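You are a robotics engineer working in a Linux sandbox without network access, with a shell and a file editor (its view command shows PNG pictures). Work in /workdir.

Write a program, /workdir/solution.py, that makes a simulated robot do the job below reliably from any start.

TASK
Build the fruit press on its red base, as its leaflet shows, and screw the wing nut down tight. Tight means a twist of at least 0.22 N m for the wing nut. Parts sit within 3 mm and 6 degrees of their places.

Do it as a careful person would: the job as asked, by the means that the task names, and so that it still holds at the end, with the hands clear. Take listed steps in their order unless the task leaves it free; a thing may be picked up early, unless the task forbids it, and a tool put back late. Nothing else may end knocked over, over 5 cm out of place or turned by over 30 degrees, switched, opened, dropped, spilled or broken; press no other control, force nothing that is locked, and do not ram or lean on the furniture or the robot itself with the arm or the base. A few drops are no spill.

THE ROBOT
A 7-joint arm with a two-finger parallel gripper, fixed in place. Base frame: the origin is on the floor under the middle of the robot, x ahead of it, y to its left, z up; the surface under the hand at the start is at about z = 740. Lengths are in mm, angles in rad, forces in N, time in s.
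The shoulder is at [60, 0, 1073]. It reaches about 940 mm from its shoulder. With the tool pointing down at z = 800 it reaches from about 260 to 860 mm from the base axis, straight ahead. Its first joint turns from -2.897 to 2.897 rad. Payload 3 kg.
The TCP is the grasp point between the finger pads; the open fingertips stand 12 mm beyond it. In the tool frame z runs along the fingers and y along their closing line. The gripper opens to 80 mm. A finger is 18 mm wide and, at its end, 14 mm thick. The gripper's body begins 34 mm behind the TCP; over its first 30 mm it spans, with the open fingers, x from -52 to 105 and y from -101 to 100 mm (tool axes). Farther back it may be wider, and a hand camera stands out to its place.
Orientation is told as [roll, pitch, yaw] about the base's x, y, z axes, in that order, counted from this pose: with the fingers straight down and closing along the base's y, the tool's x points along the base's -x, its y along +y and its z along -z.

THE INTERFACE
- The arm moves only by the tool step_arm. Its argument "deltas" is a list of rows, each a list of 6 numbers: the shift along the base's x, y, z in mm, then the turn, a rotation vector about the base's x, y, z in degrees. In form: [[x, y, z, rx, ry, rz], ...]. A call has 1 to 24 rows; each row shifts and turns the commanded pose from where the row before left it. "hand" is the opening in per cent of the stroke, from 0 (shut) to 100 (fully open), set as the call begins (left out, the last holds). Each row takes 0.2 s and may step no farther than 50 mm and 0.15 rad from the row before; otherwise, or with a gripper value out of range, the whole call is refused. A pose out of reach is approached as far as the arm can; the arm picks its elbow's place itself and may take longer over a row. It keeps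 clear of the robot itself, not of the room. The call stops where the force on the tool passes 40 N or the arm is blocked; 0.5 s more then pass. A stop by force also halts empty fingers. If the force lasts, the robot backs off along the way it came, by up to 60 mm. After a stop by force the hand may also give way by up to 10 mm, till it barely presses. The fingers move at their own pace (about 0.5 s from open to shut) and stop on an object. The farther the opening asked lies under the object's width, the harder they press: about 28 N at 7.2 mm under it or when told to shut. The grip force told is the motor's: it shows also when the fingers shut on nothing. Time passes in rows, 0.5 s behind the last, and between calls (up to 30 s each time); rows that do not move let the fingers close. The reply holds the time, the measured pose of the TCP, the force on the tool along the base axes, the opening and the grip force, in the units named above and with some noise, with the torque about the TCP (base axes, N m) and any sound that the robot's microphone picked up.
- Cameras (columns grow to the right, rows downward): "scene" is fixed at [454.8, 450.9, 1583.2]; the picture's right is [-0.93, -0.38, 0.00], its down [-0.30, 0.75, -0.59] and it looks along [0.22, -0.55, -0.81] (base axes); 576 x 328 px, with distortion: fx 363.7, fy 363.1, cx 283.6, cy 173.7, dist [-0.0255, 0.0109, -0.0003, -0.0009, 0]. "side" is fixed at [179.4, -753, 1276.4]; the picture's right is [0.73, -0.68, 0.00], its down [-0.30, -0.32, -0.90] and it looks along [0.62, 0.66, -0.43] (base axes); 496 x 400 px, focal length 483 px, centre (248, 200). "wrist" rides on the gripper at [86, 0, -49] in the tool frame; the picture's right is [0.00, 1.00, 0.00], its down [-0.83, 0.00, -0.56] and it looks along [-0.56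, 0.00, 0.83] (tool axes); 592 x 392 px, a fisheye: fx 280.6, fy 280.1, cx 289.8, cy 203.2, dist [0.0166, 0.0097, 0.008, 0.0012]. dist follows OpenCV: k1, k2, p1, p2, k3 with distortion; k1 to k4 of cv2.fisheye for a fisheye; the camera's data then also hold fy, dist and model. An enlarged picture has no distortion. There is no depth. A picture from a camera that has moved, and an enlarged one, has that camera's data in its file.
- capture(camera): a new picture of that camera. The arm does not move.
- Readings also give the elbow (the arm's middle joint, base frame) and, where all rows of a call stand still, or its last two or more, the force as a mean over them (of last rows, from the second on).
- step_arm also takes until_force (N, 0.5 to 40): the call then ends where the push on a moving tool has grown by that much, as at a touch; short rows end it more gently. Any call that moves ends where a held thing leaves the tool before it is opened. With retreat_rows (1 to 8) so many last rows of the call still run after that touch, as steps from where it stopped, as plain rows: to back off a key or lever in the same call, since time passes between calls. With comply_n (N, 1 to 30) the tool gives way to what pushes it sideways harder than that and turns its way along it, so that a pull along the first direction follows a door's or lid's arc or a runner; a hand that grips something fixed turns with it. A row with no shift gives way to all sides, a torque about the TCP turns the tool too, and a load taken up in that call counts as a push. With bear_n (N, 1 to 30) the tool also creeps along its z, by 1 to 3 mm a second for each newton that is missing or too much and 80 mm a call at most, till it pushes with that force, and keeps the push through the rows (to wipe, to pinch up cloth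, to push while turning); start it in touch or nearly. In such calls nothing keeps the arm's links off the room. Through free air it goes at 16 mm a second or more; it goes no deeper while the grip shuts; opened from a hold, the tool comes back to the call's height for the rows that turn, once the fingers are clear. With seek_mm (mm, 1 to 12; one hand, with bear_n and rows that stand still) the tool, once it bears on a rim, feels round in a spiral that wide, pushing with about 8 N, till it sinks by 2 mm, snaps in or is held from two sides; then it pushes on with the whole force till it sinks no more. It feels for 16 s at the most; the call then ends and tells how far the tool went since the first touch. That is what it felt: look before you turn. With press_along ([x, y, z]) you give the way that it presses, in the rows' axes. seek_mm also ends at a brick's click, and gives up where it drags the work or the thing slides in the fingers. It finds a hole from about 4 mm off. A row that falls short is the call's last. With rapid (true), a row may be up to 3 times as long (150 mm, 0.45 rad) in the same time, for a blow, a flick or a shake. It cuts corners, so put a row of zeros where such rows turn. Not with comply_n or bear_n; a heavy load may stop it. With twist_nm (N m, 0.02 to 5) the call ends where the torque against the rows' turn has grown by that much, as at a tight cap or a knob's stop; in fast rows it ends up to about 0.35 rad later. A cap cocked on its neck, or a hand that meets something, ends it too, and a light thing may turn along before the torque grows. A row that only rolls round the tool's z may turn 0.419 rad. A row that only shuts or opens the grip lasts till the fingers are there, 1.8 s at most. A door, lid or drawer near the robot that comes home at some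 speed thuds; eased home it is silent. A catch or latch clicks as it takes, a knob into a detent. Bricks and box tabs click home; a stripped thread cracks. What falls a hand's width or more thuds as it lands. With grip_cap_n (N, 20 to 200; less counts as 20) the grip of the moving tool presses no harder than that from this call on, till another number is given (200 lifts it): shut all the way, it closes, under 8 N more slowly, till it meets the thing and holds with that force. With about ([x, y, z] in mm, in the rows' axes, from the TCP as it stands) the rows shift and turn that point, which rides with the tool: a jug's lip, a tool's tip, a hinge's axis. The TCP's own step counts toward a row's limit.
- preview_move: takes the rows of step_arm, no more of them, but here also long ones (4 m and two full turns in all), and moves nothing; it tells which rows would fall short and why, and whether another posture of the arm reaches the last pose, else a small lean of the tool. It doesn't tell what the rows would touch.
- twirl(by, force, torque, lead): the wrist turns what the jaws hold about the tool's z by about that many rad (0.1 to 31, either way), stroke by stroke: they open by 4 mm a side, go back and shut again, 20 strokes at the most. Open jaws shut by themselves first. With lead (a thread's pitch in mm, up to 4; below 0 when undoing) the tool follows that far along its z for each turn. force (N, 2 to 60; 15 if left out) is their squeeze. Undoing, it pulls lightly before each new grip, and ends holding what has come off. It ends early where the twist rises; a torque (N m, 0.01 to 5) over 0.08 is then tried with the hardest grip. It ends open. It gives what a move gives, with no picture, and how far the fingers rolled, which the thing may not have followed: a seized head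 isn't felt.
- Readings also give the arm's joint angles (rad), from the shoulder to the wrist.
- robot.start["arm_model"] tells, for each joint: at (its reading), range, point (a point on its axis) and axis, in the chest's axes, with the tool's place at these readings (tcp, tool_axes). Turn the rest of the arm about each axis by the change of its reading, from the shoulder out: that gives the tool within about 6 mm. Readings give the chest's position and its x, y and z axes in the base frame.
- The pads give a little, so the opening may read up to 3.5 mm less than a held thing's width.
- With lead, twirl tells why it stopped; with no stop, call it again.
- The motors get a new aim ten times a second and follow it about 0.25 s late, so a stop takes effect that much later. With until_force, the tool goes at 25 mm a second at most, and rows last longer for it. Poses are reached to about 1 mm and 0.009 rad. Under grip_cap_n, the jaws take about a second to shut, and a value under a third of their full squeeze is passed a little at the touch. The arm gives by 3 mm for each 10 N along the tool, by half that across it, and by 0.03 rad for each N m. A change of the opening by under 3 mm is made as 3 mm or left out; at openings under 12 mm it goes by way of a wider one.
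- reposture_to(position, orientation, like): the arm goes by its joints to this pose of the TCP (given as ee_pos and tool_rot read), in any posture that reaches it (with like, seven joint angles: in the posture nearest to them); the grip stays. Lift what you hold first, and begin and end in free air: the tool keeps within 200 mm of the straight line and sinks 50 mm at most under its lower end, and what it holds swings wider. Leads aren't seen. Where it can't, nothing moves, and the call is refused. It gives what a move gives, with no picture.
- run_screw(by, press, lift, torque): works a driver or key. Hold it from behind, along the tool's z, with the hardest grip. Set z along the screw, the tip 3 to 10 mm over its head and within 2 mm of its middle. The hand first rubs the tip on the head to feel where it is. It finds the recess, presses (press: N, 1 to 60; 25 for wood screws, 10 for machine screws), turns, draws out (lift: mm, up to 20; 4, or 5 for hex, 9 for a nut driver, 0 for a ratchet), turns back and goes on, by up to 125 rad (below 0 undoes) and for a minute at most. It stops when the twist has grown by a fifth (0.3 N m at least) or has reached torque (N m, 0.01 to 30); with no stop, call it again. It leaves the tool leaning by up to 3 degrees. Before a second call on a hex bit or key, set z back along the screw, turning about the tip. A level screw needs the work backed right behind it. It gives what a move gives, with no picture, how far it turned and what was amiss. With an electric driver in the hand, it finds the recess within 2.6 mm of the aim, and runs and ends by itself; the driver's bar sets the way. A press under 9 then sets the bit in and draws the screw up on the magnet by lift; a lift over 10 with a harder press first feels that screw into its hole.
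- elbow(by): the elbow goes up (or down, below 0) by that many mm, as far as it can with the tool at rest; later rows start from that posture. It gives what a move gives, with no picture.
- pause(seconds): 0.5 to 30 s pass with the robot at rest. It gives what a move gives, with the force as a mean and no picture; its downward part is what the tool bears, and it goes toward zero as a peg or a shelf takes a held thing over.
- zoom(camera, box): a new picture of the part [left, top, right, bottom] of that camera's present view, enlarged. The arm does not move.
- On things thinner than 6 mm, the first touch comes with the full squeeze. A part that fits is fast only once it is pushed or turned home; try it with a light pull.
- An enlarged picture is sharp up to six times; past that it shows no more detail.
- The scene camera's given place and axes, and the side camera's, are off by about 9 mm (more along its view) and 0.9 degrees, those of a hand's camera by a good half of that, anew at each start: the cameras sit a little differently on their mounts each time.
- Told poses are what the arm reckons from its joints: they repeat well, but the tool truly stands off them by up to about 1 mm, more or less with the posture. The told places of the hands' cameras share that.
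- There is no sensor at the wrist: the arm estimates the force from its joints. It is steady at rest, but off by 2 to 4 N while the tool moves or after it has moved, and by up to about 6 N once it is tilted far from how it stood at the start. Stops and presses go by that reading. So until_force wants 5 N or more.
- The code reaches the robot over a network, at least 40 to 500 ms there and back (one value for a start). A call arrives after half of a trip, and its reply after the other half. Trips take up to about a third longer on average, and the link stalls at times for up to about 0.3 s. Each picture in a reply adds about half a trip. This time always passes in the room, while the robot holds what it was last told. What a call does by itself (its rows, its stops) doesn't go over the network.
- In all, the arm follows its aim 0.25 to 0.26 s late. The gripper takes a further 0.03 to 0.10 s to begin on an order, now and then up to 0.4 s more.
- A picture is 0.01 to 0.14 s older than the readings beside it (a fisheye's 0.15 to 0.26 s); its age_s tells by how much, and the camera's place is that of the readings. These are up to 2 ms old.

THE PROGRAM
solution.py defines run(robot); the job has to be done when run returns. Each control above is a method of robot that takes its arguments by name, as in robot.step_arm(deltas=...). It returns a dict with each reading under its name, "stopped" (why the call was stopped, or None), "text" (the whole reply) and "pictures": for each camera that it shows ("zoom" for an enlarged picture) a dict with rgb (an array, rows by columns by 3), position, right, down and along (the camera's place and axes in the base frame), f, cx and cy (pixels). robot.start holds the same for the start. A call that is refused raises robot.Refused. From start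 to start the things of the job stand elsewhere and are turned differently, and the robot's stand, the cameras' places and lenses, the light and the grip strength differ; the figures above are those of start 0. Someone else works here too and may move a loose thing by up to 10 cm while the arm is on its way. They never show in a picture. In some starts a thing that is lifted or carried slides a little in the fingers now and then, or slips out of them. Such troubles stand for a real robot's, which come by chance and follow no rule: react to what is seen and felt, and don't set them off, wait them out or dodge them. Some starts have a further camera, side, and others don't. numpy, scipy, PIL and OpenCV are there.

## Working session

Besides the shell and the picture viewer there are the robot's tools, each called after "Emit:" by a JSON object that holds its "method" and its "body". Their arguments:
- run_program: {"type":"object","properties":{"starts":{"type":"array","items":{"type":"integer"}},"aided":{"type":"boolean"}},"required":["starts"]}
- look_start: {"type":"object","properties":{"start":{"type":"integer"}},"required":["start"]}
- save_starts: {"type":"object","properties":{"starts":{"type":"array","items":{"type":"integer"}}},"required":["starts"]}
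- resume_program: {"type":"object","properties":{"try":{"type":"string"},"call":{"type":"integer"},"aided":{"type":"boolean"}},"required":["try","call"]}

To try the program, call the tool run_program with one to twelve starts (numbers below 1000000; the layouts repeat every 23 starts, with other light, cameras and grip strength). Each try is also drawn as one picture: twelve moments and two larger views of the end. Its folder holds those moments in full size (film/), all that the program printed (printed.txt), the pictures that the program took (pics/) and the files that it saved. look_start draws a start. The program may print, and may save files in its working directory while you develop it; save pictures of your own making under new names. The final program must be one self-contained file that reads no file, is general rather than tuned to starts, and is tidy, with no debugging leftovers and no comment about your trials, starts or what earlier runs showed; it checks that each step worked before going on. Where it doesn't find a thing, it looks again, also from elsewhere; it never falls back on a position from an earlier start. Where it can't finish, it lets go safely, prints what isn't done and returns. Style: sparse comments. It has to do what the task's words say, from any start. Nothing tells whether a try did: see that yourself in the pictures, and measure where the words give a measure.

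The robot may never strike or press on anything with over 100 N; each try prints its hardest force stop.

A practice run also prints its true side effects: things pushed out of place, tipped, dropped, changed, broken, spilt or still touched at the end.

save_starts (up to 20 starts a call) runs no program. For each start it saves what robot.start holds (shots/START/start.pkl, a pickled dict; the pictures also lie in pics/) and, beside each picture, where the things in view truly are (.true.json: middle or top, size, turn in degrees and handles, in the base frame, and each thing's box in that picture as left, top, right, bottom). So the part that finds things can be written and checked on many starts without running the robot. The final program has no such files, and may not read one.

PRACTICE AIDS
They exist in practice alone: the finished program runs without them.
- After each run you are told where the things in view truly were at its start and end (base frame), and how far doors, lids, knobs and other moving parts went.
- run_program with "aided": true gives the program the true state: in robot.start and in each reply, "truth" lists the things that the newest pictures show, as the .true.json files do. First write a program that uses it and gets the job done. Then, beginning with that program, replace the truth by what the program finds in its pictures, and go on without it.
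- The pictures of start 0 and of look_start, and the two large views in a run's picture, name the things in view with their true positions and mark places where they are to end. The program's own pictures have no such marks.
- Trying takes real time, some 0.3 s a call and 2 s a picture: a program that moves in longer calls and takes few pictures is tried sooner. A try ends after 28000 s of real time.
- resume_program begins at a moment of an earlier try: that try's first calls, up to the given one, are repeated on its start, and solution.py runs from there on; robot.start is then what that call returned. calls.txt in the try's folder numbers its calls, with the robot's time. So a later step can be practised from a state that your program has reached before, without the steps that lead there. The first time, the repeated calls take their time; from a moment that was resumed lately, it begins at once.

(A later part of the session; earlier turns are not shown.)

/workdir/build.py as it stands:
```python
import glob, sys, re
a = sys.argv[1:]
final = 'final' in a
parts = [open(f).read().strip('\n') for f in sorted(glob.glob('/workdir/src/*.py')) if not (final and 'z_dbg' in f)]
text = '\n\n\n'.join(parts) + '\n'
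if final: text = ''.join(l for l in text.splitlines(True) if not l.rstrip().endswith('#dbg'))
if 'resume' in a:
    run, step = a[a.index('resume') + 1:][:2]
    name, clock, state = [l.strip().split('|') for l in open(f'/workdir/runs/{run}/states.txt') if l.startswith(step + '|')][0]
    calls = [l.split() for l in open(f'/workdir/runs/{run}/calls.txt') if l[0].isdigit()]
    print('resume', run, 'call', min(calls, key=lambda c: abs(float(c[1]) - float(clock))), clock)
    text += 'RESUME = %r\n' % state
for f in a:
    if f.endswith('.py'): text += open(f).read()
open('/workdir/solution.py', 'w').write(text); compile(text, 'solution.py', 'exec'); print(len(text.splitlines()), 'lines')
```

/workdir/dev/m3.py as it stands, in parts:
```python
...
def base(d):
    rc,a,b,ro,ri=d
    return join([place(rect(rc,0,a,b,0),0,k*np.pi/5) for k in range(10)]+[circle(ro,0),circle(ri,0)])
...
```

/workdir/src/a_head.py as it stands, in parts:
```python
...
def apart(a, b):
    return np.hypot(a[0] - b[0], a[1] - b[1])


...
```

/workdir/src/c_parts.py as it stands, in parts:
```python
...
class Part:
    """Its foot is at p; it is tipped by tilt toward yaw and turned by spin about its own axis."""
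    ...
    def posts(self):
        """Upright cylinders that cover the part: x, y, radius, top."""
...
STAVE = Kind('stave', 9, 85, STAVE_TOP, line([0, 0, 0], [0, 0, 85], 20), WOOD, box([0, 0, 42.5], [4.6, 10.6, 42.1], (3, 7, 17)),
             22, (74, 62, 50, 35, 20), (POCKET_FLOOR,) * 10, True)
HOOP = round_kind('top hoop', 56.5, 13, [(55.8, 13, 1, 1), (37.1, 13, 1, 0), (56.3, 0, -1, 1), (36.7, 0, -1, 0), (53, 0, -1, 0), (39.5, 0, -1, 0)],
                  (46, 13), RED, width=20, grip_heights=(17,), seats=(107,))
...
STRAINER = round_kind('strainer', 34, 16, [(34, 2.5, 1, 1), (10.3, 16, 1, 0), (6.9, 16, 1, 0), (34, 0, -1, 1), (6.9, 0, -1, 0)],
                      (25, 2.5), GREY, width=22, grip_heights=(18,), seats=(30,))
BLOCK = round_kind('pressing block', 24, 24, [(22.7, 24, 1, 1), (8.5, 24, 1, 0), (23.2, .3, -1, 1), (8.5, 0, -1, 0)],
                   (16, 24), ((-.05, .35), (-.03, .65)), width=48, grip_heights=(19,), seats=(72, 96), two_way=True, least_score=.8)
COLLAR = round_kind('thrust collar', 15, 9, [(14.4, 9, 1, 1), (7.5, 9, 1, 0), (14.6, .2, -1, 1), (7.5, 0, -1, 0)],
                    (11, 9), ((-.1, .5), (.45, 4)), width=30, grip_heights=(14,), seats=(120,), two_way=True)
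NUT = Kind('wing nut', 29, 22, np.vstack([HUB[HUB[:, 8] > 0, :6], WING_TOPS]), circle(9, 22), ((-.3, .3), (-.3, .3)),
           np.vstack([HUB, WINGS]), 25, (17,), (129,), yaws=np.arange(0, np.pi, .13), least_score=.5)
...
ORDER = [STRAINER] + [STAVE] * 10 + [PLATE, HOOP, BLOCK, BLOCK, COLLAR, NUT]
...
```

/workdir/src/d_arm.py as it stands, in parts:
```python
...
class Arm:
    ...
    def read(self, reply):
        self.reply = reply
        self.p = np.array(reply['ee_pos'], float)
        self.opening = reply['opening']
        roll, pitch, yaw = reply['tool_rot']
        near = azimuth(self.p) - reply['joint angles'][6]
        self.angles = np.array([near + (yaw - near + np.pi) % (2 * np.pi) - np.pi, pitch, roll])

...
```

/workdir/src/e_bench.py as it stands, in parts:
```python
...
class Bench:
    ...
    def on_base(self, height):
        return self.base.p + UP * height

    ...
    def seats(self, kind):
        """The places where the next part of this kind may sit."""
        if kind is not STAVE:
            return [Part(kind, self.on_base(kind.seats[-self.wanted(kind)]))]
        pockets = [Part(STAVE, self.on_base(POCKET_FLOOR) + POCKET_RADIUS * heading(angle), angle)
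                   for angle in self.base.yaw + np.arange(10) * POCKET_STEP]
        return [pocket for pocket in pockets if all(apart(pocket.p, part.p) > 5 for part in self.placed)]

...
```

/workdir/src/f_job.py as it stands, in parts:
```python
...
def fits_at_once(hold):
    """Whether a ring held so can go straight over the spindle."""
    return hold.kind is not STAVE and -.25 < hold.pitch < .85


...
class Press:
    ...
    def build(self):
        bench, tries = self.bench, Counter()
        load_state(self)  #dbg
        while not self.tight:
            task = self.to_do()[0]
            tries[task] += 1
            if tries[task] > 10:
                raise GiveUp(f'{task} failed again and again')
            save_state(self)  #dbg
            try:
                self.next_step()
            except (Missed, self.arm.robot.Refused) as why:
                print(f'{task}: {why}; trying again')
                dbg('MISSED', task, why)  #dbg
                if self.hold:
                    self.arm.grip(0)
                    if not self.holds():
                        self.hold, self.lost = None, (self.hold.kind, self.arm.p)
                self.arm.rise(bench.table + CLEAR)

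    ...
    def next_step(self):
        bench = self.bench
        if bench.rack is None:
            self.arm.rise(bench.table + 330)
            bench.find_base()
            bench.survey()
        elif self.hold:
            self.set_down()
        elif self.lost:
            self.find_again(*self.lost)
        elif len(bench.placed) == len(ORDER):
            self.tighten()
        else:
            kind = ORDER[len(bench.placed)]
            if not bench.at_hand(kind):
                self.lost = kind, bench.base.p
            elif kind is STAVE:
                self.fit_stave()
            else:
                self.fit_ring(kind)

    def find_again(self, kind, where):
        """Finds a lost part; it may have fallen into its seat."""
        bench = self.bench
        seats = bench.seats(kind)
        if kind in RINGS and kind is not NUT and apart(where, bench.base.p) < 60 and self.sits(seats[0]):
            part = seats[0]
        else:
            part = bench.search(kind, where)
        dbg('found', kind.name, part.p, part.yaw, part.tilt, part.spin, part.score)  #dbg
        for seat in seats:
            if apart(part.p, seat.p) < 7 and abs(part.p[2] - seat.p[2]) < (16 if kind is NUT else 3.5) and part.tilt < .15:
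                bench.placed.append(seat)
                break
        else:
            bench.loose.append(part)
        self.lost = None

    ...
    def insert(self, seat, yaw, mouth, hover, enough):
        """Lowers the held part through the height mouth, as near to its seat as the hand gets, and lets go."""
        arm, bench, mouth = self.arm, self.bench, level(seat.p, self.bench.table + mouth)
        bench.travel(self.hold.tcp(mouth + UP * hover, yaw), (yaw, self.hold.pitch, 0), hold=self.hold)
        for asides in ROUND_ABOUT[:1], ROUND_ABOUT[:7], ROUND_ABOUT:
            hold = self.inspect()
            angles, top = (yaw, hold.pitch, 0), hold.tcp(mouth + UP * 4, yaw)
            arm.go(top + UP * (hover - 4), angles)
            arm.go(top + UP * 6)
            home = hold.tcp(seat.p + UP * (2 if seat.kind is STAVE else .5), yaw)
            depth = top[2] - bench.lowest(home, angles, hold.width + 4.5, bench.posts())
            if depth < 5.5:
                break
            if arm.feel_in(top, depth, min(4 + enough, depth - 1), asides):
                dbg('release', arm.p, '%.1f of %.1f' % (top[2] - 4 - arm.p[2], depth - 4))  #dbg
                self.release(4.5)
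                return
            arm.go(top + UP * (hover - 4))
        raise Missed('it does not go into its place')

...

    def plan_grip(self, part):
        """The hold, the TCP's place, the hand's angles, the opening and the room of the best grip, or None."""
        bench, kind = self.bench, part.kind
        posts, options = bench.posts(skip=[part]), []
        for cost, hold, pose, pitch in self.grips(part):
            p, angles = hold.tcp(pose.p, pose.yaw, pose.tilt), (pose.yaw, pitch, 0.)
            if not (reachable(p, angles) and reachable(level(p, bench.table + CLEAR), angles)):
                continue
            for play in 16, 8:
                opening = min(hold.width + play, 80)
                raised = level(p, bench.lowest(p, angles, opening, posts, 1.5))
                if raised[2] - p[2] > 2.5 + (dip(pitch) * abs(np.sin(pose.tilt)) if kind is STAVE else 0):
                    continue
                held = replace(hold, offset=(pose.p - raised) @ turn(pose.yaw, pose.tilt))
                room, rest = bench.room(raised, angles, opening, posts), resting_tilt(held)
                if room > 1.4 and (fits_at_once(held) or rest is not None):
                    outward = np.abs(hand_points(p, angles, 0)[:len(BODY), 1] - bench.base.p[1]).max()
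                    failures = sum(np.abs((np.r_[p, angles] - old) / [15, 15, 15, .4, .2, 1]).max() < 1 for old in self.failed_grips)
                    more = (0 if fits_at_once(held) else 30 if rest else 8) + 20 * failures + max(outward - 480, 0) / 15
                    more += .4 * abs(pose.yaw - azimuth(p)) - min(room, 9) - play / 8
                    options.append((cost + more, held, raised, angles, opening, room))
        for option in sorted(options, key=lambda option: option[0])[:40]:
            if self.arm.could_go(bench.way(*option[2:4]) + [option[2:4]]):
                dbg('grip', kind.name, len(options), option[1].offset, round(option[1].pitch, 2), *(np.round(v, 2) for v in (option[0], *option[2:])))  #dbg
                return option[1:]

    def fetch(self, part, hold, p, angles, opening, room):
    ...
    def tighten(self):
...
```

View /workdir/runs/027_start9/film.png

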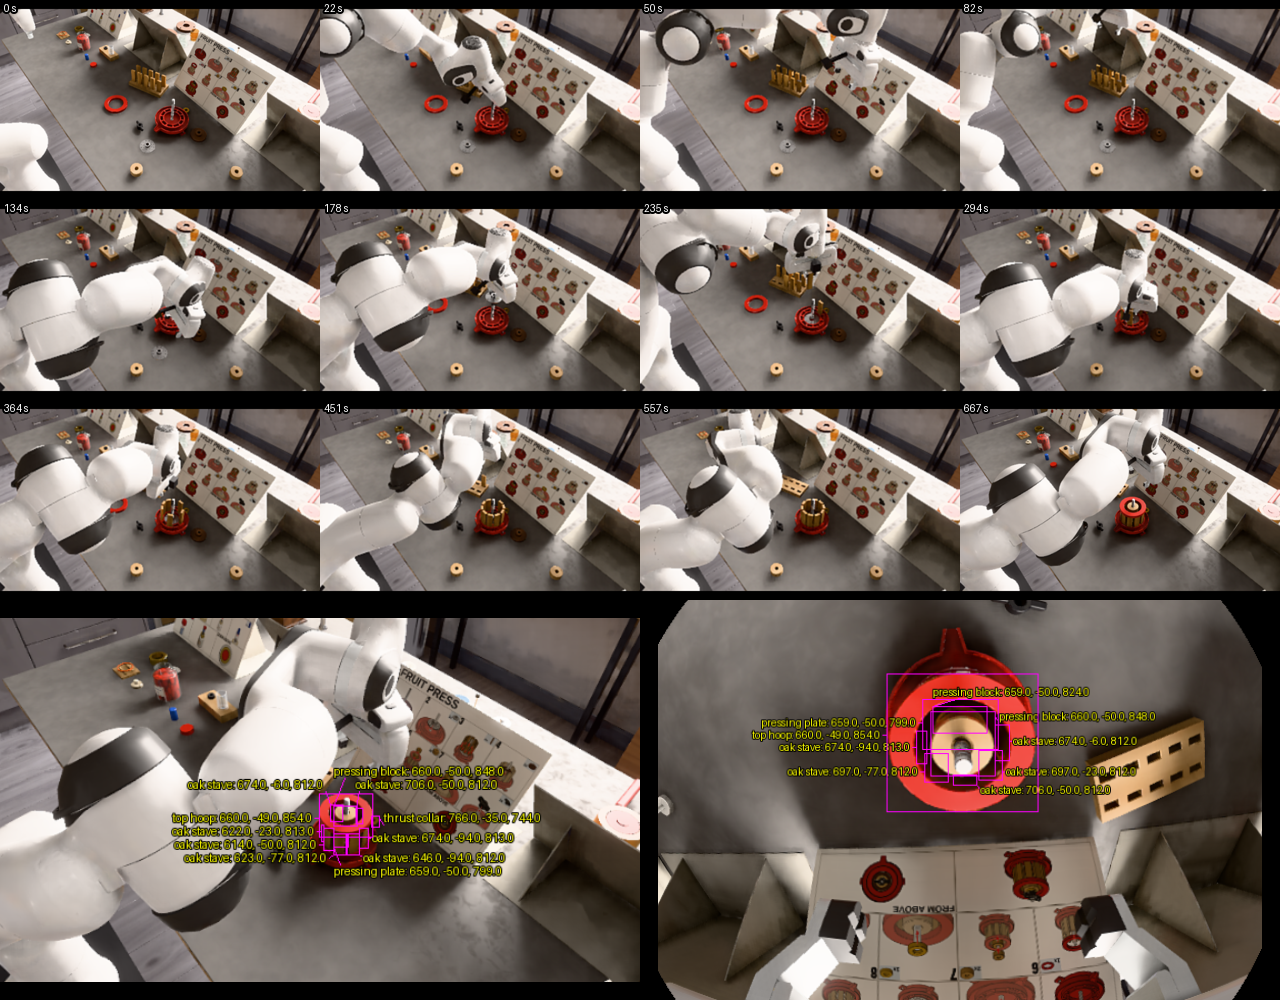

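```bash
cd /workdir; cat > dev/fake.py <<'E'
exec(open('/workdir/dev/lib.py').read())
class FakeArm:
    p = np.array([500., 0, 1000]); angles = np.zeros(3); opening = 80; aim = np.r_[p, angles]
    def could_go(self, stops): return True
def press_at(run, step, nth=0):
    st = eval([l for l in open(f'/workdir/runs/{run}/states.txt') if l.startswith(step + '|')][nth].split('|')[2])
    press = Press.__new__(Press); press.arm = FakeArm(); press.bench = Bench(press.arm)
    vars(press.bench).update(st['bench']); vars(press).update(st['press']); press.arm.mount = st['mount']
    return press
E
cat > dev/t_late.py <<'E'
exec(open('/workdir/dev/fake.py').read())
for step in 'strainer', 'pressing plate', 'thrust collar':
    press = press_at('027_start9', step)
    for part in press.bench.loose:
        if part.kind in (COLLAR, NUT):
            t = time.time(); g = press.plan_grip(part); print(step, part.kind.name, part.p - press.bench.base.p, g is not None, time.time() - t)
E
python3 dev/t_late.py
```

```text
grip thrust collar 13 [  0.     0.   -14.84] 0.1 -9.38 [766.2  -33.83 755.12] [-0.26  0.1   0.  ] 46 8.87
strainer thrust collar [106.2   15.22   0.  ] True 0.3738706111907959
grip wing nut 122 [  0.     0.   -17.84] -0.1 -8.3 [533.25  22.33 758.12] [-1.46 -0.1   0.  ] 41 8.83
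strainer wing nut [-126.74   71.38    0.  ] True 0.2054123878479004
pressing plate thrust collar [106.2   15.22   0.  ] False 0.6195056438446045
grip wing nut 66 [  0.     0.   -17.84] -0.1 -8.3 [533.25  22.33 758.12] [-1.46 -0.1   0.  ] 41 8.83
pressing plate wing nut [-126.74   71.38    0.  ] True 0.2663273811340332
thrust collar thrust collar [106.2   15.22   0.  ] False 1.1884222030639648
grip wing nut 52 [  0.   0. -17.] 0.0 -7.78 [533.25  22.33 757.28] [-0.15  0.    0.  ] 72.5 19.24
thrust collar wing nut [-126.74   71.38    0.  ] True 0.2896156311035156
```

```bash
cd /workdir; cat > dev/t_map.py <<'E'
exec(open('/workdir/dev/fake.py').read())
def dbg(*a): pass
import sys
bx = float(sys.argv[1])
press = press_at('027_start9', 'thrust collar'); b = press.bench
sh = np.array([bx - b.base.p[0], 0, 0])
b.base.p = b.base.p + sh
for q in b.placed: q.p = q.p + sh
b.base_posts = [(x + sh[0], y, r, t) for x, y, r, t in b.base_posts]
b.rack = None; full = b.placed + [Part(COLLAR, b.on_base(120))]
for kind in [eval(k) for k in sys.argv[2:]]:
    print(kind.name)
    for dx in range(150, -151, -20):
        row = ''
        for dy in range(0, 171, 20):
            p = b.base.p + [dx, dy, 0]
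            if np.hypot(dx, dy) < 62 + (kind.radius if kind is not NUT else 13) or dx + kind.radius > 170: row += ' '; continue
            part = Part(kind, p, .7); b.loose = [part]
            b.placed = full[:ORDER.index(kind) + (kind is BLOCK)]
            late = press.plan_grip(part)
            if late: row += '.' if fits_at_once(late[0]) else 'o'; continue
            b.placed = []
            row += 'e' if press.plan_grip(part) else '#'
        print('%5d' % dx, row, flush=True)
E
(python3 dev/t_map.py 660 COLLAR BLOCK HOOP > /tmp/a.txt & python3 dev/t_map.py 660 NUT PLATE STRAINER > /tmp/b.txt; wait); paste /tmp/a.txt /tmp/b.txt | column -t -s$'\t'
```

```text
bash: column: command not found
```

```bash
cd /workdir; paste /tmp/a.txt /tmp/b.txt | expand -t 30
```

```text
thrust collar                 wing nut
  150 #eee.....                 150          
  130 eee......                 130 #eeeee...
  110 eeee.....                 110 eeeeee...
   90 ###e.....                  90 ###eee...
   70   ##.....                  70   ##e....
   50    #.....                  50    #.....
   30     #....                  30     #....
   10     #....                  10     #e...
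  -10     #o...                 -10     ##...
  -30     #....                 -30     #....
  -50    #.....                 -50    #o....
  -70   #o.....                 -70   #......
  -90 e#e......                 -90 ##e......
 -110 .........                -110 .........
 -130 .........                -130 .........
 -150 .........                -150 .........
pressing block                pressing plate
  150                           150          
  130 eee......                 130 ee.......
  110 eeee.....                 110 eee......
   90 #e#e.....                  90   #e.....
   70    #e....                  70     .....
   50     .....                  50      ....
   30      ....                  30      ....
   10      ....                  10      ....
  -10      ....                 -10      ....
  -30      ....                 -30      ....
  -50     o....                 -50      ....
  -70    ......                 -70     .....
  -90 ..e......                 -90   .......
 -110 .........                -110 .........
 -130 .........                -130 .........
 -150 .........                -150 .........
top hoop                      strainer
  150                           150          
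  130                           130 .........
  110    ......                 110 .........
   90     .....                  90   #......
   70      ....                  70     .....
   50       ...                  50      ....
   30       ...                  30      ....
   10       ...                  10      ....
  -10       ...                 -10      ....
  -30       ...                 -30      ....
  -50       ...                 -50      ....
  -70      ....                 -70     .....
  -90     .....                 -90   .......
 -110    ......                -110 .........
 -130 .........                -130 .........
 -150 .........                -150 .........
```

```bash
cd /workdir; cat > dev/ed.py <<'E'
def sub(f, a, b, n=1):
    f = '/workdir/src/' + {'a': 'a_head', 'b': 'b_view', 'c': 'c_parts', 'd': 'd_arm', 'e': 'e_bench', 'f': 'f_job', 'z': 'z_dbg'}[f] + '.py'
    s = open(f).read(); assert s.count(a) == n, (f, a, s.count(a)); open(f, 'w').write(s.replace(a, b))
E
python3 - <<'E'
exec(open('/workdir/dev/ed.py').read())
sub('f', "if depth < 5.5:", "if depth < min(4 + enough, 5.5):")
sub('f', "if tries[task] > 10:", "if tries[task] > 16:")
sub('f', """            self.tighten()
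        else:
""", """            self.tighten()
        elif bench.placed or not self.clear_base():
""")
sub('f', """    def find_again(self""", '''    def clear_base(self):
        """Picks up a ring that the basket would hem in, to be set down elsewhere; tells whether there was one."""
        bench = self.bench
        basket = [(*bench.base.p[:2], HOOP.radius, bench.table + HOOP.seats[0] + HOOP.height)]
        for part in bench.loose:
            if part.kind not in (STAVE, STRAINER) and apart(part.p, bench.base.p) < 190:
                later = self.plan_grip(part, basket)
                if not (later and fits_at_once(later[0]) and later[-1] > 4) and (grip := self.plan_grip(part)):
                    self.fetch(part, *grip)
                    return True
        return False

    def find_again(self''')
sub('f', "def plan_grip(self, part):", "def plan_grip(self, part, more_posts=()):")
sub('f', "posts, options = bench.posts(skip=[part]), []", "posts, options = np.vstack([bench.posts(skip=[part]), *more_posts]), []")
E
python3 build.py; python3 --version
```

```text
1471 lines
Python 3.13.15
```

Emit:
{"method": "run_program", "body": {"starts": [9,10,11,3,8,0,2]}}

```text
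start 9: the program ran to its end; ended at 861 s after 703 calls; force stops 0; side effects: none; picture: runs/028_start9/film.png
truly, at the start (base frame, mm): oak stave middle [687.0, 279.0, 788.0], turned -160.0 degrees; oak stave middle [700.0, 243.0, 788.0], turned -160.0 degrees; oak stave middle [713.0, 207.0, 788.0], turned -160.0 degrees; oak stave middle [726.0, 172.0, 788.0], turned -160.0 degrees; oak stave middle [739.0, 136.0, 788.0], turned -160.0 degrees; oak stave middle [730.0, 294.0, 788.0], turned -160.0 degrees; oak stave middle [743.0, 259.0, 788.0], turned -160.0 degrees; oak stave middle [756.0, 223.0, 788.0], turned -160.0 degrees; oak stave middle [769.0, 187.0, 788.0], turned -160.0 degrees; oak stave middle [782.0, 151.0, 788.0], turned -160.0 degrees; strainer plate middle [499.0, -78.0, 748.0], turned -53.0 degrees; pressing plate middle [707.0, -175.0, 753.0], turned 39.0 degrees; pressing block middle [394.0, -144.0, 752.0], turned 179.0 degrees; pressing block middle [687.0, -398.0, 752.0], turned -104.0 degrees; thrust collar middle [766.0, -35.0, 744.0], turned 36.0 degrees; top hoop middle [527.0, 209.0, 746.0], turned -78.0 degrees
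truly, at the end (base frame, mm): oak stave middle [706.0, -50.0, 812.0], turned 0.0 degrees; oak stave middle [674.0, -6.0, 812.0], turned 72.0 degrees; oak stave middle [623.0, -23.0, 812.0], turned 144.0 degrees; oak stave middle [623.0, -77.0, 812.0], turned -144.0 degrees; oak stave middle [674.0, -94.0, 812.0], turned -72.0 degrees; oak stave middle [646.0, -6.0, 812.0], turned 108.0 degrees; oak stave middle [614.0, -50.0, 812.0], turned 180.0 degrees; oak stave middle [646.0, -94.0, 812.0], turned -108.0 degrees; oak stave middle [697.0, -77.0, 812.0], turned -36.0 degrees; oak stave middle [697.0, -23.0, 812.0], turned -144.0 degrees; strainer plate middle [660.0, -50.0, 778.0], turned -46.0 degrees; pressing plate middle [660.0, -50.0, 799.0], turned 64.0 degrees; pressing block middle [660.0, -50.0, 824.0], turned -156.0 degrees; pressing block middle [660.0, -50.0, 848.0], turned -80.0 degrees; thrust collar middle [660.0, -50.0, 864.0], turned 45.0 degrees; top hoop middle [659.0, -50.0, 853.0], turned -113.0 degrees
The press is built and its wing nut is tight.

start 10: the program ran to its end; ended at 849 s after 709 calls; force stops 0; side effects: none; picture: runs/028_start10/film.png
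truly, at the start (base frame, mm): oak stave middle [680.0, 311.0, 788.0], turned 148.0 degrees; oak stave middle [661.0, 278.0, 788.0], turned 148.0 degrees; oak stave middle [641.0, 246.0, 788.0], turned 148.0 degrees; oak stave middle [621.0, 213.0, 788.0], turned 148.0 degrees; oak stave middle [601.0, 181.0, 788.0], turned 148.0 degrees; oak stave middle [720.0, 287.0, 788.0], turned 148.0 degrees; oak stave middle [700.0, 254.0, 788.0], turned 148.0 degrees; oak stave middle [680.0, 222.0, 788.0], turned 148.0 degrees; oak stave middle [660.0, 189.0, 788.0], turned 148.0 degrees; oak stave middle [640.0, 157.0, 788.0], turned 148.0 degrees; strainer plate middle [598.0, -198.0, 748.0], turned -139.0 degrees; pressing plate middle [438.0, 36.0, 753.0], turned 61.0 degrees; pressing block middle [719.0, 77.0, 752.0], turned -109.0 degrees; pressing block middle [709.0, -238.0, 752.0], turned -22.0 degrees; thrust collar middle [755.0, -71.0, 744.0], turned -91.0 degrees; top hoop middle [496.0, 198.0, 746.0], turned 3.0 degrees
truly, at the end (base frame, mm): oak stave middle [624.0, 94.0, 812.0], turned -108.0 degrees; oak stave middle [624.0, 6.0, 812.0], turned -72.0 degrees; oak stave middle [573.0, 23.0, 812.0], turned -144.0 degrees; oak stave middle [573.0, 77.0, 812.0], turned 144.0 degrees; oak stave middle [656.0, 50.0, 812.0], turned 0.0 degrees; oak stave middle [596.0, 94.0, 812.0], turned 108.0 degrees; oak stave middle [564.0, 50.0, 812.0], turned 180.0 degrees; oak stave middle [596.0, 6.0, 812.0], turned -109.0 degrees; oak stave middle [647.0, 23.0, 812.0], turned -36.0 degrees; oak stave middle [648.0, 77.0, 812.0], turned 36.0 degrees; strainer plate middle [610.0, 50.0, 778.0], turned -113.0 degrees; pressing plate middle [610.0, 50.0, 799.0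], turned 66.0 degrees; pressing block middle [610.0, 50.0, 848.0], turned -89.0 degrees; pressing block middle [610.0, 50.0, 824.0], turned -3.0 degrees; thrust collar middle [610.0, 50.0, 864.0], turned -86.0 degrees; top hoop middle [609.0, 50.0, 853.0], turned -22.0 degrees
The press is built and its wing nut is tight.

start 11: the program ran to its end; ended at 646 s after 495 calls; force stops 0; side effects: none; picture: runs/028_start11/film.png
truly, at the start (base frame, mm): oak stave middle [693.0, 359.0, 788.0], turned -176.0 degrees; oak stave middle [696.0, 321.0, 788.0], turned -176.0 degrees; oak stave middle [698.0, 283.0, 788.0], turned -176.0 degrees; oak stave middle [701.0, 246.0, 788.0], turned -176.0 degrees; oak stave middle [703.0, 208.0, 788.0], turned -176.0 degrees; oak stave middle [739.0, 362.0, 788.0], turned -176.0 degrees; oak stave middle [741.0, 324.0, 788.0], turned -176.0 degrees; oak stave middle [744.0, 287.0, 788.0], turned -176.0 degrees; oak stave middle [747.0, 249.0, 788.0], turned -176.0 degrees; oak stave middle [749.0, 211.0, 788.0], turned -176.0 degrees; strainer plate middle [400.0, 168.0, 748.0], turned 131.0 degrees; pressing plate middle [644.0, -326.0, 753.0], turned -52.0 degrees; pressing block middle [456.0, -37.0, 752.0], turned 133.0 degrees; pressing block middle [515.0, -137.0, 752.0], turned 158.0 degrees; thrust collar middle [706.0, -126.0, 744.0], turned -63.0 degrees; top hoop middle [488.0, 341.0, 746.0], turned -120.0 degrees
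truly, at the end (base frame, mm): oak stave middle [625.0, 94.0, 812.0], turned -108.0 degrees; oak stave middle [624.0, 6.0, 812.0], turned -72.0 degrees; oak stave middle [573.0, 23.0, 812.0], turned -144.0 degrees; oak stave middle [573.0, 77.0, 812.0], turned 144.0 degrees; oak stave middle [656.0, 50.0, 812.0], turned 0.0 degrees; oak stave middle [647.0, 77.0, 812.0], turned -144.0 degrees; oak stave middle [647.0, 23.0, 812.0], turned -36.0 degrees; oak stave middle [596.0, 7.0, 813.0], turned -108.0 degrees; oak stave middle [564.0, 50.0, 812.0], turned 180.0 degrees; oak stave middle [596.0, 93.0, 812.0], turned 108.0 degrees; strainer plate middle [610.0, 50.0, 778.0], turned 118.0 degrees; pressing plate middle [610.0, 50.0, 799.0], turned -15.0 degrees; pressing block middle [609.0, 50.0, 824.0], turned 138.0 degrees; pressing block middle [609.0, 51.0, 848.0], turned 179.0 degrees; thrust collar middle [610.0, 50.0, 864.0], turned -42.0 degrees; top hoop middle [610.0, 51.0, 853.0], turned -160.0 degrees
Stopped: there is no way to grip the wing nut. Not done: wing nut, tightening the wing nut

start 3: the program ran to its end; ended at 3443 s after 1959 calls; force stops 0; side effects: none; picture: runs/028_start3/film.png
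truly, at the start (base frame, mm): oak stave middle [733.0, 220.0, 788.0], turned 159.0 degrees; oak stave middle [719.0, 185.0, 788.0], turned 159.0 degrees; oak stave middle [706.0, 149.0, 788.0], turned 159.0 degrees; oak stave middle [692.0, 114.0, 788.0], turned 159.0 degrees; oak stave middle [678.0, 78.0, 788.0], turned 159.0 degrees; oak stave middle [776.0, 204.0, 788.0], turned 159.0 degrees; oak stave middle [762.0, 168.0, 788.0], turned 159.0 degrees; oak stave middle [749.0, 133.0, 788.0], turned 159.0 degrees; oak stave middle [735.0, 97.0, 788.0], turned 159.0 degrees; oak stave middle [721.0, 62.0, 788.0], turned 159.0 degrees; strainer plate middle [572.0, -151.0, 748.0], turned -153.0 degrees; pressing plate middle [569.0, -324.0, 753.0], turned -99.0 degrees; pressing block middle [809.0, -204.0, 752.0], turned -65.0 degrees; pressing block middle [782.0, -304.0, 752.0], turned -103.0 degrees; thrust collar middle [797.0, -415.0, 744.0], turned -9.0 degrees; top hoop middle [531.0, -6.0, 746.0], turned -42.0 degrees
truly, at the end (base frame, mm): oak stave middle [664.0, -100.0, 812.0], turned -180.0 degrees; oak stave middle [696.0, -56.0, 812.0], turned 108.0 degrees; oak stave middle [673.0, -127.0, 812.0], turned -144.0 degrees; oak stave middle [724.0, -56.0, 812.0], turned 72.0 degrees; oak stave middle [756.0, -100.0, 812.0], turned 0.0 degrees; oak stave middle [747.0, -73.0, 813.0], turned -144.0 degrees; oak stave middle [747.0, -127.0, 812.0], turned -36.0 degrees; oak stave middle [696.0, -144.0, 812.0], turned -107.0 degrees; oak stave middle [724.0, -144.0, 812.0], turned -72.0 degrees; oak stave middle [673.0, -73.0, 813.0], turned 144.0 degrees; strainer plate middle [711.0, -100.0, 778.0], turned -139.0 degrees; pressing plate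 middle [711.0, -100.0, 799.0], turned -78.0 degrees; pressing block middle [710.0, -100.0, 824.0], turned -74.0 degrees; pressing block middle [710.0, -100.0, 848.0], turned -83.0 degrees; thrust collar middle [711.0, -101.0, 864.0], turned -152.0 degrees; top hoop middle [710.0, -101.0, 853.0], turned -47.0 degrees
pressing block 2: it does not show in its place; trying again
pressing block 2: there is no place to look from; trying again
pressing block 2: the hand did not get where it was sent; trying again
pressing block 2: the hand did not get where it was sent; trying again
pressing block 2: the hand did not get where it was sent; trying again
pressing block 2: the hand did not get where it was sent; trying again
pressing block 2: the arm does not reach there; trying again
pressing block 2: the hand did not get where it was sent; trying again
pressing block 2: the hand did not get where it was sent; trying again
pressing block 2: there is no place to look from; trying again
pressing block 2: there is no place to look from; trying again
The press is built and its wing nut is tight.

start 8: the program ran to its end; ended at 1030 s after 761 calls; force stops 0; side effects: none; picture: runs/028_start8/film.png
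truly, at the start (base frame, mm): oak stave middle [700.0, 244.0, 788.0], turned 180.0 degrees; oak stave middle [700.0, 206.0, 788.0], turned 180.0 degrees; oak stave middle [699.0, 168.0, 788.0], turned 180.0 degrees; oak stave middle [699.0, 130.0, 788.0], turned 180.0 degrees; oak stave middle [699.0, 92.0, 788.0], turned 180.0 degrees; oak stave middle [746.0, 244.0, 788.0], turned 180.0 degrees; oak stave middle [746.0, 206.0, 788.0], turned 180.0 degrees; oak stave middle [745.0, 168.0, 788.0], turned 180.0 degrees; oak stave middle [745.0, 130.0, 788.0], turned 180.0 degrees; oak stave middle [745.0, 92.0, 788.0], turned 180.0 degrees; strainer plate middle [561.0, -457.0, 748.0], turned 20.0 degrees; pressing plate middle [579.0, -221.0, 753.0], turned 59.0 degrees; pressing block middle [753.0, -266.0, 752.0], turned -124.0 degrees; pressing block middle [401.0, -173.0, 752.0], turned 102.0 degrees; thrust collar middle [663.0, -386.0, 744.0], turned -103.0 degrees; top hoop middle [471.0, 20.0, 746.0], turned 103.0 degrees
truly, at the end (base frame, mm): oak stave middle [674.0, -144.0, 813.0], turned -72.0 degrees; oak stave middle [623.0, -127.0, 812.0], turned -144.0 degrees; oak stave middle [623.0, -73.0, 812.0], turned 144.0 degrees; oak stave middle [674.0, -56.0, 812.0], turned 72.0 degrees; oak stave middle [706.0, -100.0, 812.0], turned 0.0 degrees; oak stave middle [697.0, -72.0, 812.0], turned -144.0 degrees; oak stave middle [697.0, -127.0, 812.0], turned -36.0 degrees; oak stave middle [646.0, -143.0, 812.0], turned -108.0 degrees; oak stave middle [614.0, -100.0, 812.0], turned -180.0 degrees; oak stave middle [646.0, -56.0, 812.0], turned 108.0 degrees; strainer plate middle [660.0, -99.0, 778.0], turned 61.0 degrees; pressing plate middle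 [660.0, -100.0, 799.0], turned 33.0 degrees; pressing block middle [660.0, -101.0, 848.0], turned -119.0 degrees; pressing block middle [660.0, -100.0, 824.0], turned 123.0 degrees; thrust collar middle [661.0, -100.0, 864.0], turned -83.0 degrees; top hoop middle [660.0, -100.0, 854.0], turned 93.0 degrees
strainer: it slipped out of the fingers; trying again
thrust collar: it slipped out of the fingers; trying again
The press is built and its wing nut is tight.

start 0: the program ran to its end; ended at 1102 s after 737 calls; force stops 0; side effects: none; picture: runs/028_start0/film.png
truly, at the start (base frame, mm): oak stave middle [815.0, 196.0, 788.0], turned 178.0 degrees; oak stave middle [813.0, 158.0, 788.0], turned 178.0 degrees; oak stave middle [812.0, 120.0, 788.0], turned 178.0 degrees; oak stave middle [810.0, 82.0, 788.0], turned 178.0 degrees; oak stave middle [809.0, 44.0, 788.0], turned 178.0 degrees; oak stave middle [861.0, 194.0, 788.0], turned 178.0 degrees; oak stave middle [859.0, 156.0, 788.0], turned 178.0 degrees; oak stave middle [858.0, 118.0, 788.0], turned 178.0 degrees; oak stave middle [856.0, 80.0, 788.0], turned 178.0 degrees; oak stave middle [855.0, 42.0, 788.0], turned 178.0 degrees; strainer plate middle [650.0, -193.0, 748.0], turned 86.0 degrees; pressing plate middle [857.0, -177.0, 753.0], turned 155.0 degrees; pressing block middle [656.0, -312.0, 752.0], turned 166.0 degrees; pressing block middle [689.0, -455.0, 752.0], turned -137.0 degrees; thrust collar middle [796.0, -443.0, 744.0], turned -31.0 degrees; top hoop middle [622.0, -3.0, 746.0], turned 141.0 degrees
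truly, at the end (base frame, mm): oak stave middle [774.0, -143.0, 813.0], turned -72.0 degrees; oak stave middle [723.0, -127.0, 812.0], turned -144.0 degrees; oak stave middle [723.0, -73.0, 812.0], turned 144.0 degrees; oak stave middle [774.0, -56.0, 812.0], turned 72.0 degrees; oak stave middle [806.0, -100.0, 812.0], turned 0.0 degrees; oak stave middle [797.0, -72.0, 812.0], turned 37.0 degrees; oak stave middle [797.0, -127.0, 812.0], turned -35.0 degrees; oak stave middle [746.0, -144.0, 812.0], turned -108.0 degrees; oak stave middle [714.0, -100.0, 812.0], turned 180.0 degrees; oak stave middle [746.0, -56.0, 812.0], turned 108.0 degrees; strainer plate middle [760.0, -100.0, 778.0], turned 99.0 degrees; pressing plate middle [760.0, -99.0, 799.0], turned 97.0 degrees; pressing block middle [759.0, -100.0, 824.0], turned -173.0 degrees; pressing block middle [759.0, -99.0, 848.0], turned -116.0 degrees; thrust collar middle [760.0, -100.0, 864.0], turned -159.0 degrees; top hoop middle [760.0, -99.0, 853.0], turned 130.0 degrees
strainer: it is not where it was seen; trying again
thrust collar: the arm does not reach there; trying again
The press is built and its wing nut is tight.

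start 2: the program ran to its end; ended at 929 s after 698 calls; force stops 0; side effects: none; picture: runs/028_start2/film.png
truly, at the start (base frame, mm): oak stave middle [769.0, 215.0, 788.0], turned 171.0 degrees; oak stave middle [764.0, 178.0, 788.0], turned 171.0 degrees; oak stave middle [758.0, 140.0, 788.0], turned 171.0 degrees; oak stave middle [752.0, 103.0, 788.0], turned 171.0 degrees; oak stave middle [746.0, 65.0, 788.0], turned 171.0 degrees; oak stave middle [815.0, 208.0, 788.0], turned 171.0 degrees; oak stave middle [809.0, 171.0, 788.0], turned 171.0 degrees; oak stave middle [803.0, 133.0, 788.0], turned 171.0 degrees; oak stave middle [798.0, 96.0, 788.0], turned 171.0 degrees; oak stave middle [792.0, 58.0, 788.0], turned 171.0 degrees; strainer plate middle [599.0, -480.0, 748.0], turned -137.0 degrees; pressing plate middle [814.0, -367.0, 753.0], turned 135.0 degrees; pressing block middle [669.0, -273.0, 752.0], turned 72.0 degrees; pressing block middle [634.0, -380.0, 752.0], turned -107.0 degrees; thrust collar middle [580.0, -130.0, 744.0], turned -160.0 degrees; top hoop middle [587.0, -10.0, 746.0], turned -174.0 degrees
truly, at the end (base frame, mm): oak stave middle [724.0, -143.0, 813.0], turned -72.0 degrees; oak stave middle [673.0, -127.0, 812.0], turned -144.0 degrees; oak stave middle [672.0, -72.0, 813.0], turned 144.0 degrees; oak stave middle [724.0, -56.0, 812.0], turned 72.0 degrees; oak stave middle [756.0, -100.0, 812.0], turned 0.0 degrees; oak stave middle [747.0, -73.0, 812.0], turned -144.0 degrees; oak stave middle [747.0, -127.0, 812.0], turned -36.0 degrees; oak stave middle [696.0, -143.0, 812.0], turned -108.0 degrees; oak stave middle [664.0, -99.0, 812.0], turned 180.0 degrees; oak stave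 middle [696.0, -56.0, 812.0], turned 108.0 degrees; strainer plate middle [711.0, -100.0, 778.0], turned -107.0 degrees; pressing plate middle [710.0, -100.0, 799.0], turned -25.0 degrees; pressing block middle [710.0, -100.0, 848.0], turned 108.0 degrees; pressing block middle [709.0, -100.0, 824.0], turned -86.0 degrees; thrust collar middle [580.0, -130.0, 744.0], turned -160.0 degrees; top hoop middle [709.0, -99.0, 854.0], turned 174.0 degrees
pressing block 2: it does not show in its place; trying again
Stopped: the pressing block was not found. Not done: pressing block 2, thrust collar, wing nut, tightening the wing nut
```

```bash
cd /workdir; echo S11; grep -E "nut|MISSED" runs/028_start11/log.txt | cut -c1-330; echo S3; sed -n '/seat top hoop/,/grip thrust/p' runs/028_start3/log.txt | cut -c1-250 | head -60; echo S2;  sed -n '/seat top hoop/,$p' runs/028_start2/log.txt | cut -c1-250 | head -20; echo S0; grep -B3 -A3 "MISSED thrust" runs/028_start0/log.txt | cut -c1-250
```

```text
S11
[16 77] stock [('hoop', [487.9, 341.9], 0.97), ('plate', [643.9, -325.7], 0.84), ('strainer', [399.7, 168.9], 0.84), ('block', [456.8, -37.2], 0.97), ('block', [515.6, -137.0], 0.95), ('collar', [706.9, -126.0], 0.98), ('nut', [502.0, 57.4], 0.81)]
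S3
[57 443] seat top hoop [ 0.17 -0.15 -0.44] 0.9 0.97 [ 0.47 -0.06]
[57 443] grip pressing block 28 [  0.   0. -19.] 0.0 -10.82 [ 809.8  -206.01  758.6 ] [0. 0. 0.] 64 8.93
[58 450] last look [-0.53  1.15  0.  ] 0.66
[59 461] held pressing block [-0.4   0.   -0.07] 0.3 deg 0.88
[59 461] release [ 710.4 -100.1  872. ] 48.5 of 47.6
[60 473] seat pressing block [-0.64 -0.05  2.46] 0.53 0.62 [0.2 0.3]
[60 473] grip pressing block 232 [  0.   0. -19.] 0.0 -10.95 [ 782.23 -305.58  758.6 ] [-0.52  0.    0.  ] 64 20.0
[61 478] last look [-1.06  1.26  0.03] 0.69
[62 491] held pressing block [0.38 0.   0.1 ] 0.4 deg 0.89
[62 491] release [ 710.3 -100.3  872.3] 48.2 of 47.6
[63 502] seat pressing block [-2.04  0.37  7.11] 0.58 0.64 [0.02 0.03]
[64 506] seat pressing block [-0.58 -1.97  6.76] 0.53 0.63 [0.02 0.02]
[65 511] seat pressing block [-0.37  2.26  7.01] 0.6 0.6 [0.01 0.01]
[65 511] MISSED pressing block 2 it does not show in its place
[66 513] seat pressing block [-0.4   2.22  7.37] 0.58 0.61 [0.01 0.01]
[67 516] seat pressing block [-2.04 -0.    6.99] 0.6 0.64 [0.02 0.02]
[68 520] seat pressing block [0.87 2.3  7.04] 0.55 0.62 [0.01 0.01]
[76 566] examined pressing block [ 710.85 -100.73  847.77] [(array([ 710.5, -100.9,  848.2]), np.float64(0.03), np.float64(0.55)), (array([ 709.9, -100.7,  848.4]), np.float64(0.02), np.float64(0.53)), (array([ 712.7, -101. ,  851.2]), np.float64(0.2
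[80 593] examined pressing block [870.22 -22.82 795.2 ] []
[88 656] examined pressing block [ 710.34 -100.13  846.68] [(array([ 709.8, -100.2,  847.5]), np.float64(0.03), np.float64(0.53)), (array([ 710.2, -100.8,  848. ]), np.float64(0.02), np.float64(0.55)), (array([ 711.4, -101.5,  850.7]), np.float64(0.1
[96 717] examined pressing block [828.38 -12.53 829.96] [(array([830.5, -11.3, 827.6]), np.float64(1.08), np.float64(0.4))]
[108 779] MISSED pressing block 2 there is no place to look from
[109 786] seat pressing block [-2.1   0.08  7.03] 0.55 0.65 [0.02 0.02]
[110 789] seat pressing block [-0.36 -2.23  7.07] 0.58 0.65 [0.03 0.03]
[111 794] seat pressing block [-0.52  2.17  6.9 ] 0.53 0.62 [0.02 0.02]
[119 838] examined pressing block [ 711.33 -100.61  846.97] [(array([ 710.5, -100.5,  848.1]), np.float64(0.02), np.float64(0.55)), (array([ 710.4, -100.7,  848.1]), np.float64(0.02), np.float64(0.57)), (array([ 710.6, -101.6,  852.7]), np.float64(0.
[123 864] examined pressing block [881.15 -44.28 777.19] []
[131 922] examined pressing block [711.1  -99.79 847.46] [(array([ 710.6, -100.1,  848. ]), np.float64(0.02), np.float64(0.55)), (array([ 710.3, -100.8,  848.3]), np.float64(0.02), np.float64(0.53)), (array([712.4, -99.8, 850.9]), np.float64(0.17), n
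[139 981] examined pressing block [824.83 -11.28 834.1 ] [(array([826.4, -10.3, 833.7]), np.float64(1.06), np.float64(0.38)), (array([819.1, -24.5, 857. ]), np.float64(1.06), np.float64(0.49)), (array([818.4, -19.3, 857.8]), np.float64(1.06), np.floa
[151 1042] MISSED pressing block 2 the hand did not get where it was sent
[152 1053] seat pressing block [-1.56 -0.84  7.32] 0.58 0.63 [0.02 0.03]
[153 1056] seat pressing block [ 0.54 -2.32  6.93] 0.6 0.61 [0.01 0.01]
[154 1062] seat pressing block [-1.22  1.81  7.03] 0.58 0.61 [0.03 0.03]
[162 1103] examined pressing block [ 710.11 -100.2   846.96] [(array([ 710. , -100.1,  848. ]), np.float64(0.02), np.float64(0.54)), (array([ 710.4, -100.7,  848.1]), np.float64(0.02), np.float64(0.56)), (array([711.6, -99.2, 850.6]), np.float64(0.14
[166 1128] examined pressing block [ 892.29 -198.21  764.34] [(array([ 893.1, -198.1,  763.8]), np.float64(0.98), np.float64(0.43))]
[170 1146] examined pressing block [870.27 -37.05 795.68] []
[178 1206] examined pressing block [710.47 -99.76 847.3 ] [(array([710.1, -99.9, 848.3]), np.float64(0.01), np.float64(0.54)), (array([710.1, -99.9, 848.3]), np.float64(0.02), np.float64(0.52)), (array([ 711.8, -101.2,  851.9]), np.float64(0.18), np.
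[195 1324] MISSED pressing block 2 the hand did not get where it was sent
[196 1328] seat pressing block [-1.55 -0.99  7.01] 0.6 0.65 [0.01 0.03]
[197 1332] seat pressing block [ 0.38 -2.31  6.89] 0.55 0.6 [0.01 0.02]
[198 1337] seat pressing block [-1.24  1.65  6.85] 0.6 0.61 [0.02 0.03]
[206 1382] examined pressing block [ 710.81 -100.56  846.87] [(array([ 710.5, -100.6,  847.6]), np.float64(0.02), np.float64(0.53)), (array([ 710.5, -100.7,  847.6]), np.float64(0.03), np.float64(0.55)), (array([ 712.3, -101.1,  851.1]), np.float64(0
[214 1446] examined pressing block [710.89 -99.73 847.68] [(array([ 710.2, -100. ,  848.3]), np.float64(0.01), np.float64(0.54)), (array([ 710.2, -100.5,  848.3]), np.float64(0.02), np.float64(0.55)), (array([ 710.5, -101.5,  852.3]), np.float64(0.24
[230 1552] MISSED pressing block 2 the hand did not get where it was sent
[231 1565] seat pressing block [-1.64 -1.13  6.81] 0.56 0.64 [0.   0.03]
[232 1568] seat pressing block [ 0.38 -2.16  6.7 ] 0.55 0.61 [0.01 0.02]
[233 1573] seat pressing block [-1.39  1.71  6.62] 0.58 0.6 [0.03 0.03]
[241 1616] examined pressing block [ 710.86 -100.3   846.62] [(array([ 710.7, -100.6,  848. ]), np.float64(0.03), np.float64(0.51)), (array([ 710.5, -100. ,  848.4]), np.float64(0.02), np.float64(0.53)), (array([ 711.2, -101.8,  851.3]), np.float64(0
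[249 1679] examined pressing block [ 711.25 -100.29  847.5 ] [(array([ 710.6, -100.4,  848. ]), np.float64(0.02), np.float64(0.54)), (array([ 710.6, -100.5,  848.1]), np.float64(0.02), np.float64(0.54)), (array([ 710.7, -101.7,  852.5]), np.float64(0
[257 1740] examined pressing block [829.47 -14.   828.61] [(array([830.6, -14.4, 827.5]), np.float64(1.08), np.float64(0.33))]
[261 1758] examined pressing block [873.12 -19.98 798.77] [(array([866.2, -19.4, 807.8]), np.float64(1.08), np.float64(0.32))]
[265 1791] examined pressing block [ 709.91 -101.06  847.79] [(array([ 709.9, -100.6,  848.2]), np.float64(0.02), np.float64(0.53)), (array([ 710.4, -100.7,  848. ]), np.float64(0.03), np.float64(0.54)), (array([711.2, -99.9, 850.8]), np.float64(0.11
[277 1864] MISSED pressing block 2 the hand did not get where it was sent
[278 1876] seat pressing block [-1.61 -0.81  6.83] 0.58 0.65 [0.03 0.02]
[279 1879] seat pressing block [ 0.62 -2.41  6.55] 0.55 0.62 [0.01 0.02]
[280 1884] seat pressing block [-1.23  1.62  6.79] 0.58 0.61 [0.03 0.03]
[288 1928] examined pressing block [ 710.57 -100.56  847.84] [(array([ 710.3, -100.5,  848.1]), np.float64(0.0), np.float64(0.5)), (array([ 710.3, -100.8,  848.1]), np.float64(0.02), np.float64(0.51)), (array([711.7, -99.2, 851.5]), np.float64(0.16),
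[296 1989] examined pressing block [ 710.74 -100.92  847.46] [(array([ 710.5, -100.8,  848. ]), np.float64(0.02), np.float64(0.54)), (array([ 710.5, -100. ,  848. ]), np.float64(0.02), np.float64(0.52)), (array([ 711.2, -101.7,  851.1]), np.float64(0
[313 2108]   ! 2110.9 [ 793.9 -374.9  995.3] ['out of reach, approached as far as the arm can: row 9 (row 9: the arm is stretched; short ']
[313 2108]   ! 2111.7 [ 793.5 -374.2  996.6] ['out of reach, approached as far as the arm can: row 1 (row 1: the arm is stretched; short ']
S2
[57 452] seat top hoop [-0.09  0.82 -0.1 ] 0.85 0.97 [0.64 0.01]
[57 452] grip pressing block 430 [  0.   0. -19.] 0.0 -10.97 [ 634.06 -380.76  758.91] [-0.51  0.    0.  ] 64 20.0
[58 456] last look [ 0.14  0.25 -0.01] 0.74
[59 468] held pressing block [0.29 0.   0.17] 0.2 deg 0.93
[59 468] release [ 709.5 -100.1  874.1] 46.2 of 47.2
[60 480] seat pressing block [-0.95 -0.28  2.58] 0.56 0.69 [0.23 0.34]
[60 480] grip pressing block 342 [  0.   0. -19.] 0.0 -10.86 [ 669.67 -274.8   758.91] [-0.78  0.    0.  ] 64 16.7
[61 486] last look [-0.66  1.19  0.  ] 0.69
[62 498] held pressing block [-0.02  0.    0.2 ] 0.3 deg 0.95
[62 498] release [710.  -99.5 873.1] 47.9 of 47.8
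[63 510] seat pressing block [-2.37  0.54  6.93] 0.53 0.65 [0.03 0.16]
[64 513] seat pressing block [-1.57 -1.92  7.1 ] 0.53 0.65 [0.03 0.19]
[65 518] seat pressing block [-0.48  2.1   7.42] 0.61 0.69 [0.07 0.21]
[65 518] MISSED pressing block 2 it does not show in its place
[66 521] seat pressing block [-0.17  2.21  7.23] 0.61 0.68 [0.05 0.21]
[67 524] seat pressing block [-2.44  0.6   7.24] 0.55 0.66 [0.02 0.16]
[68 528] seat pressing block [0.65 1.96 7.15] 0.55 0.67 [0.08 0.22]
[76 573] examined pressing block [709.78 -99.79 847.43] [(array([709.7, -99.7, 848.3]), np.float64(0.02), np.float64(0.54)), (array([ 709.5, -100.3,  848.4]), np.float64(0.02), np.float64(0.55)), (array([ 711.5, -100.6,  850.8]), np.float64(0.19), np
[80 603] examined pressing block [710.36  77.77 782.91] [(array([710.7,  78.7, 780.3]), np.float64(1.46), np.float64(0.28)), (array([737.7,  99. , 780.9]), np.float64(1.45), np.float64(0.37)), (array([733.4,  70.4, 780.2]), np.float64(1.46), np.float
[92 686] examined pressing block [710.49 -99.84 847.8 ] [(array([ 710. , -100.3,  848.5]), np.float64(0.01), np.float64(0.54)), (array([ 709.7, -100.5,  848.6]), np.float64(0.03), np.float64(0.55)), (array([711.8, -99.4, 852.2]), np.float64(0.18), np
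S0
[74 758]   ! 771.2 [ 785.9 -350.5  943.3] ['out of reach, approached as far as the arm can: row 7 (row 7: the arm is stretched; short ']
[74 758]   ! 772.2 [ 784.5 -347.6  943. ] ['out of reach, approached as far as the arm can: row 1 (row 1: the arm is stretched; short ']
[74 758]   ! 773.5 [ 783.3 -344.6  942. ] ['out of reach, approached as far as the arm can: row 1 (row 1: the arm is stretched; short ']
[74 758] MISSED thrust collar the arm does not reach there
[74 758] set down [ 644.95 -279.89  756.1 ] [-0.45  0.6   0.  ] 0.0
[75 786] held thrust collar [-0.07  0.    0.93] -1.4 deg 0.81
[75 786] down at 1.5337399746415485 [ 645.19 -280.09  739.56]
```

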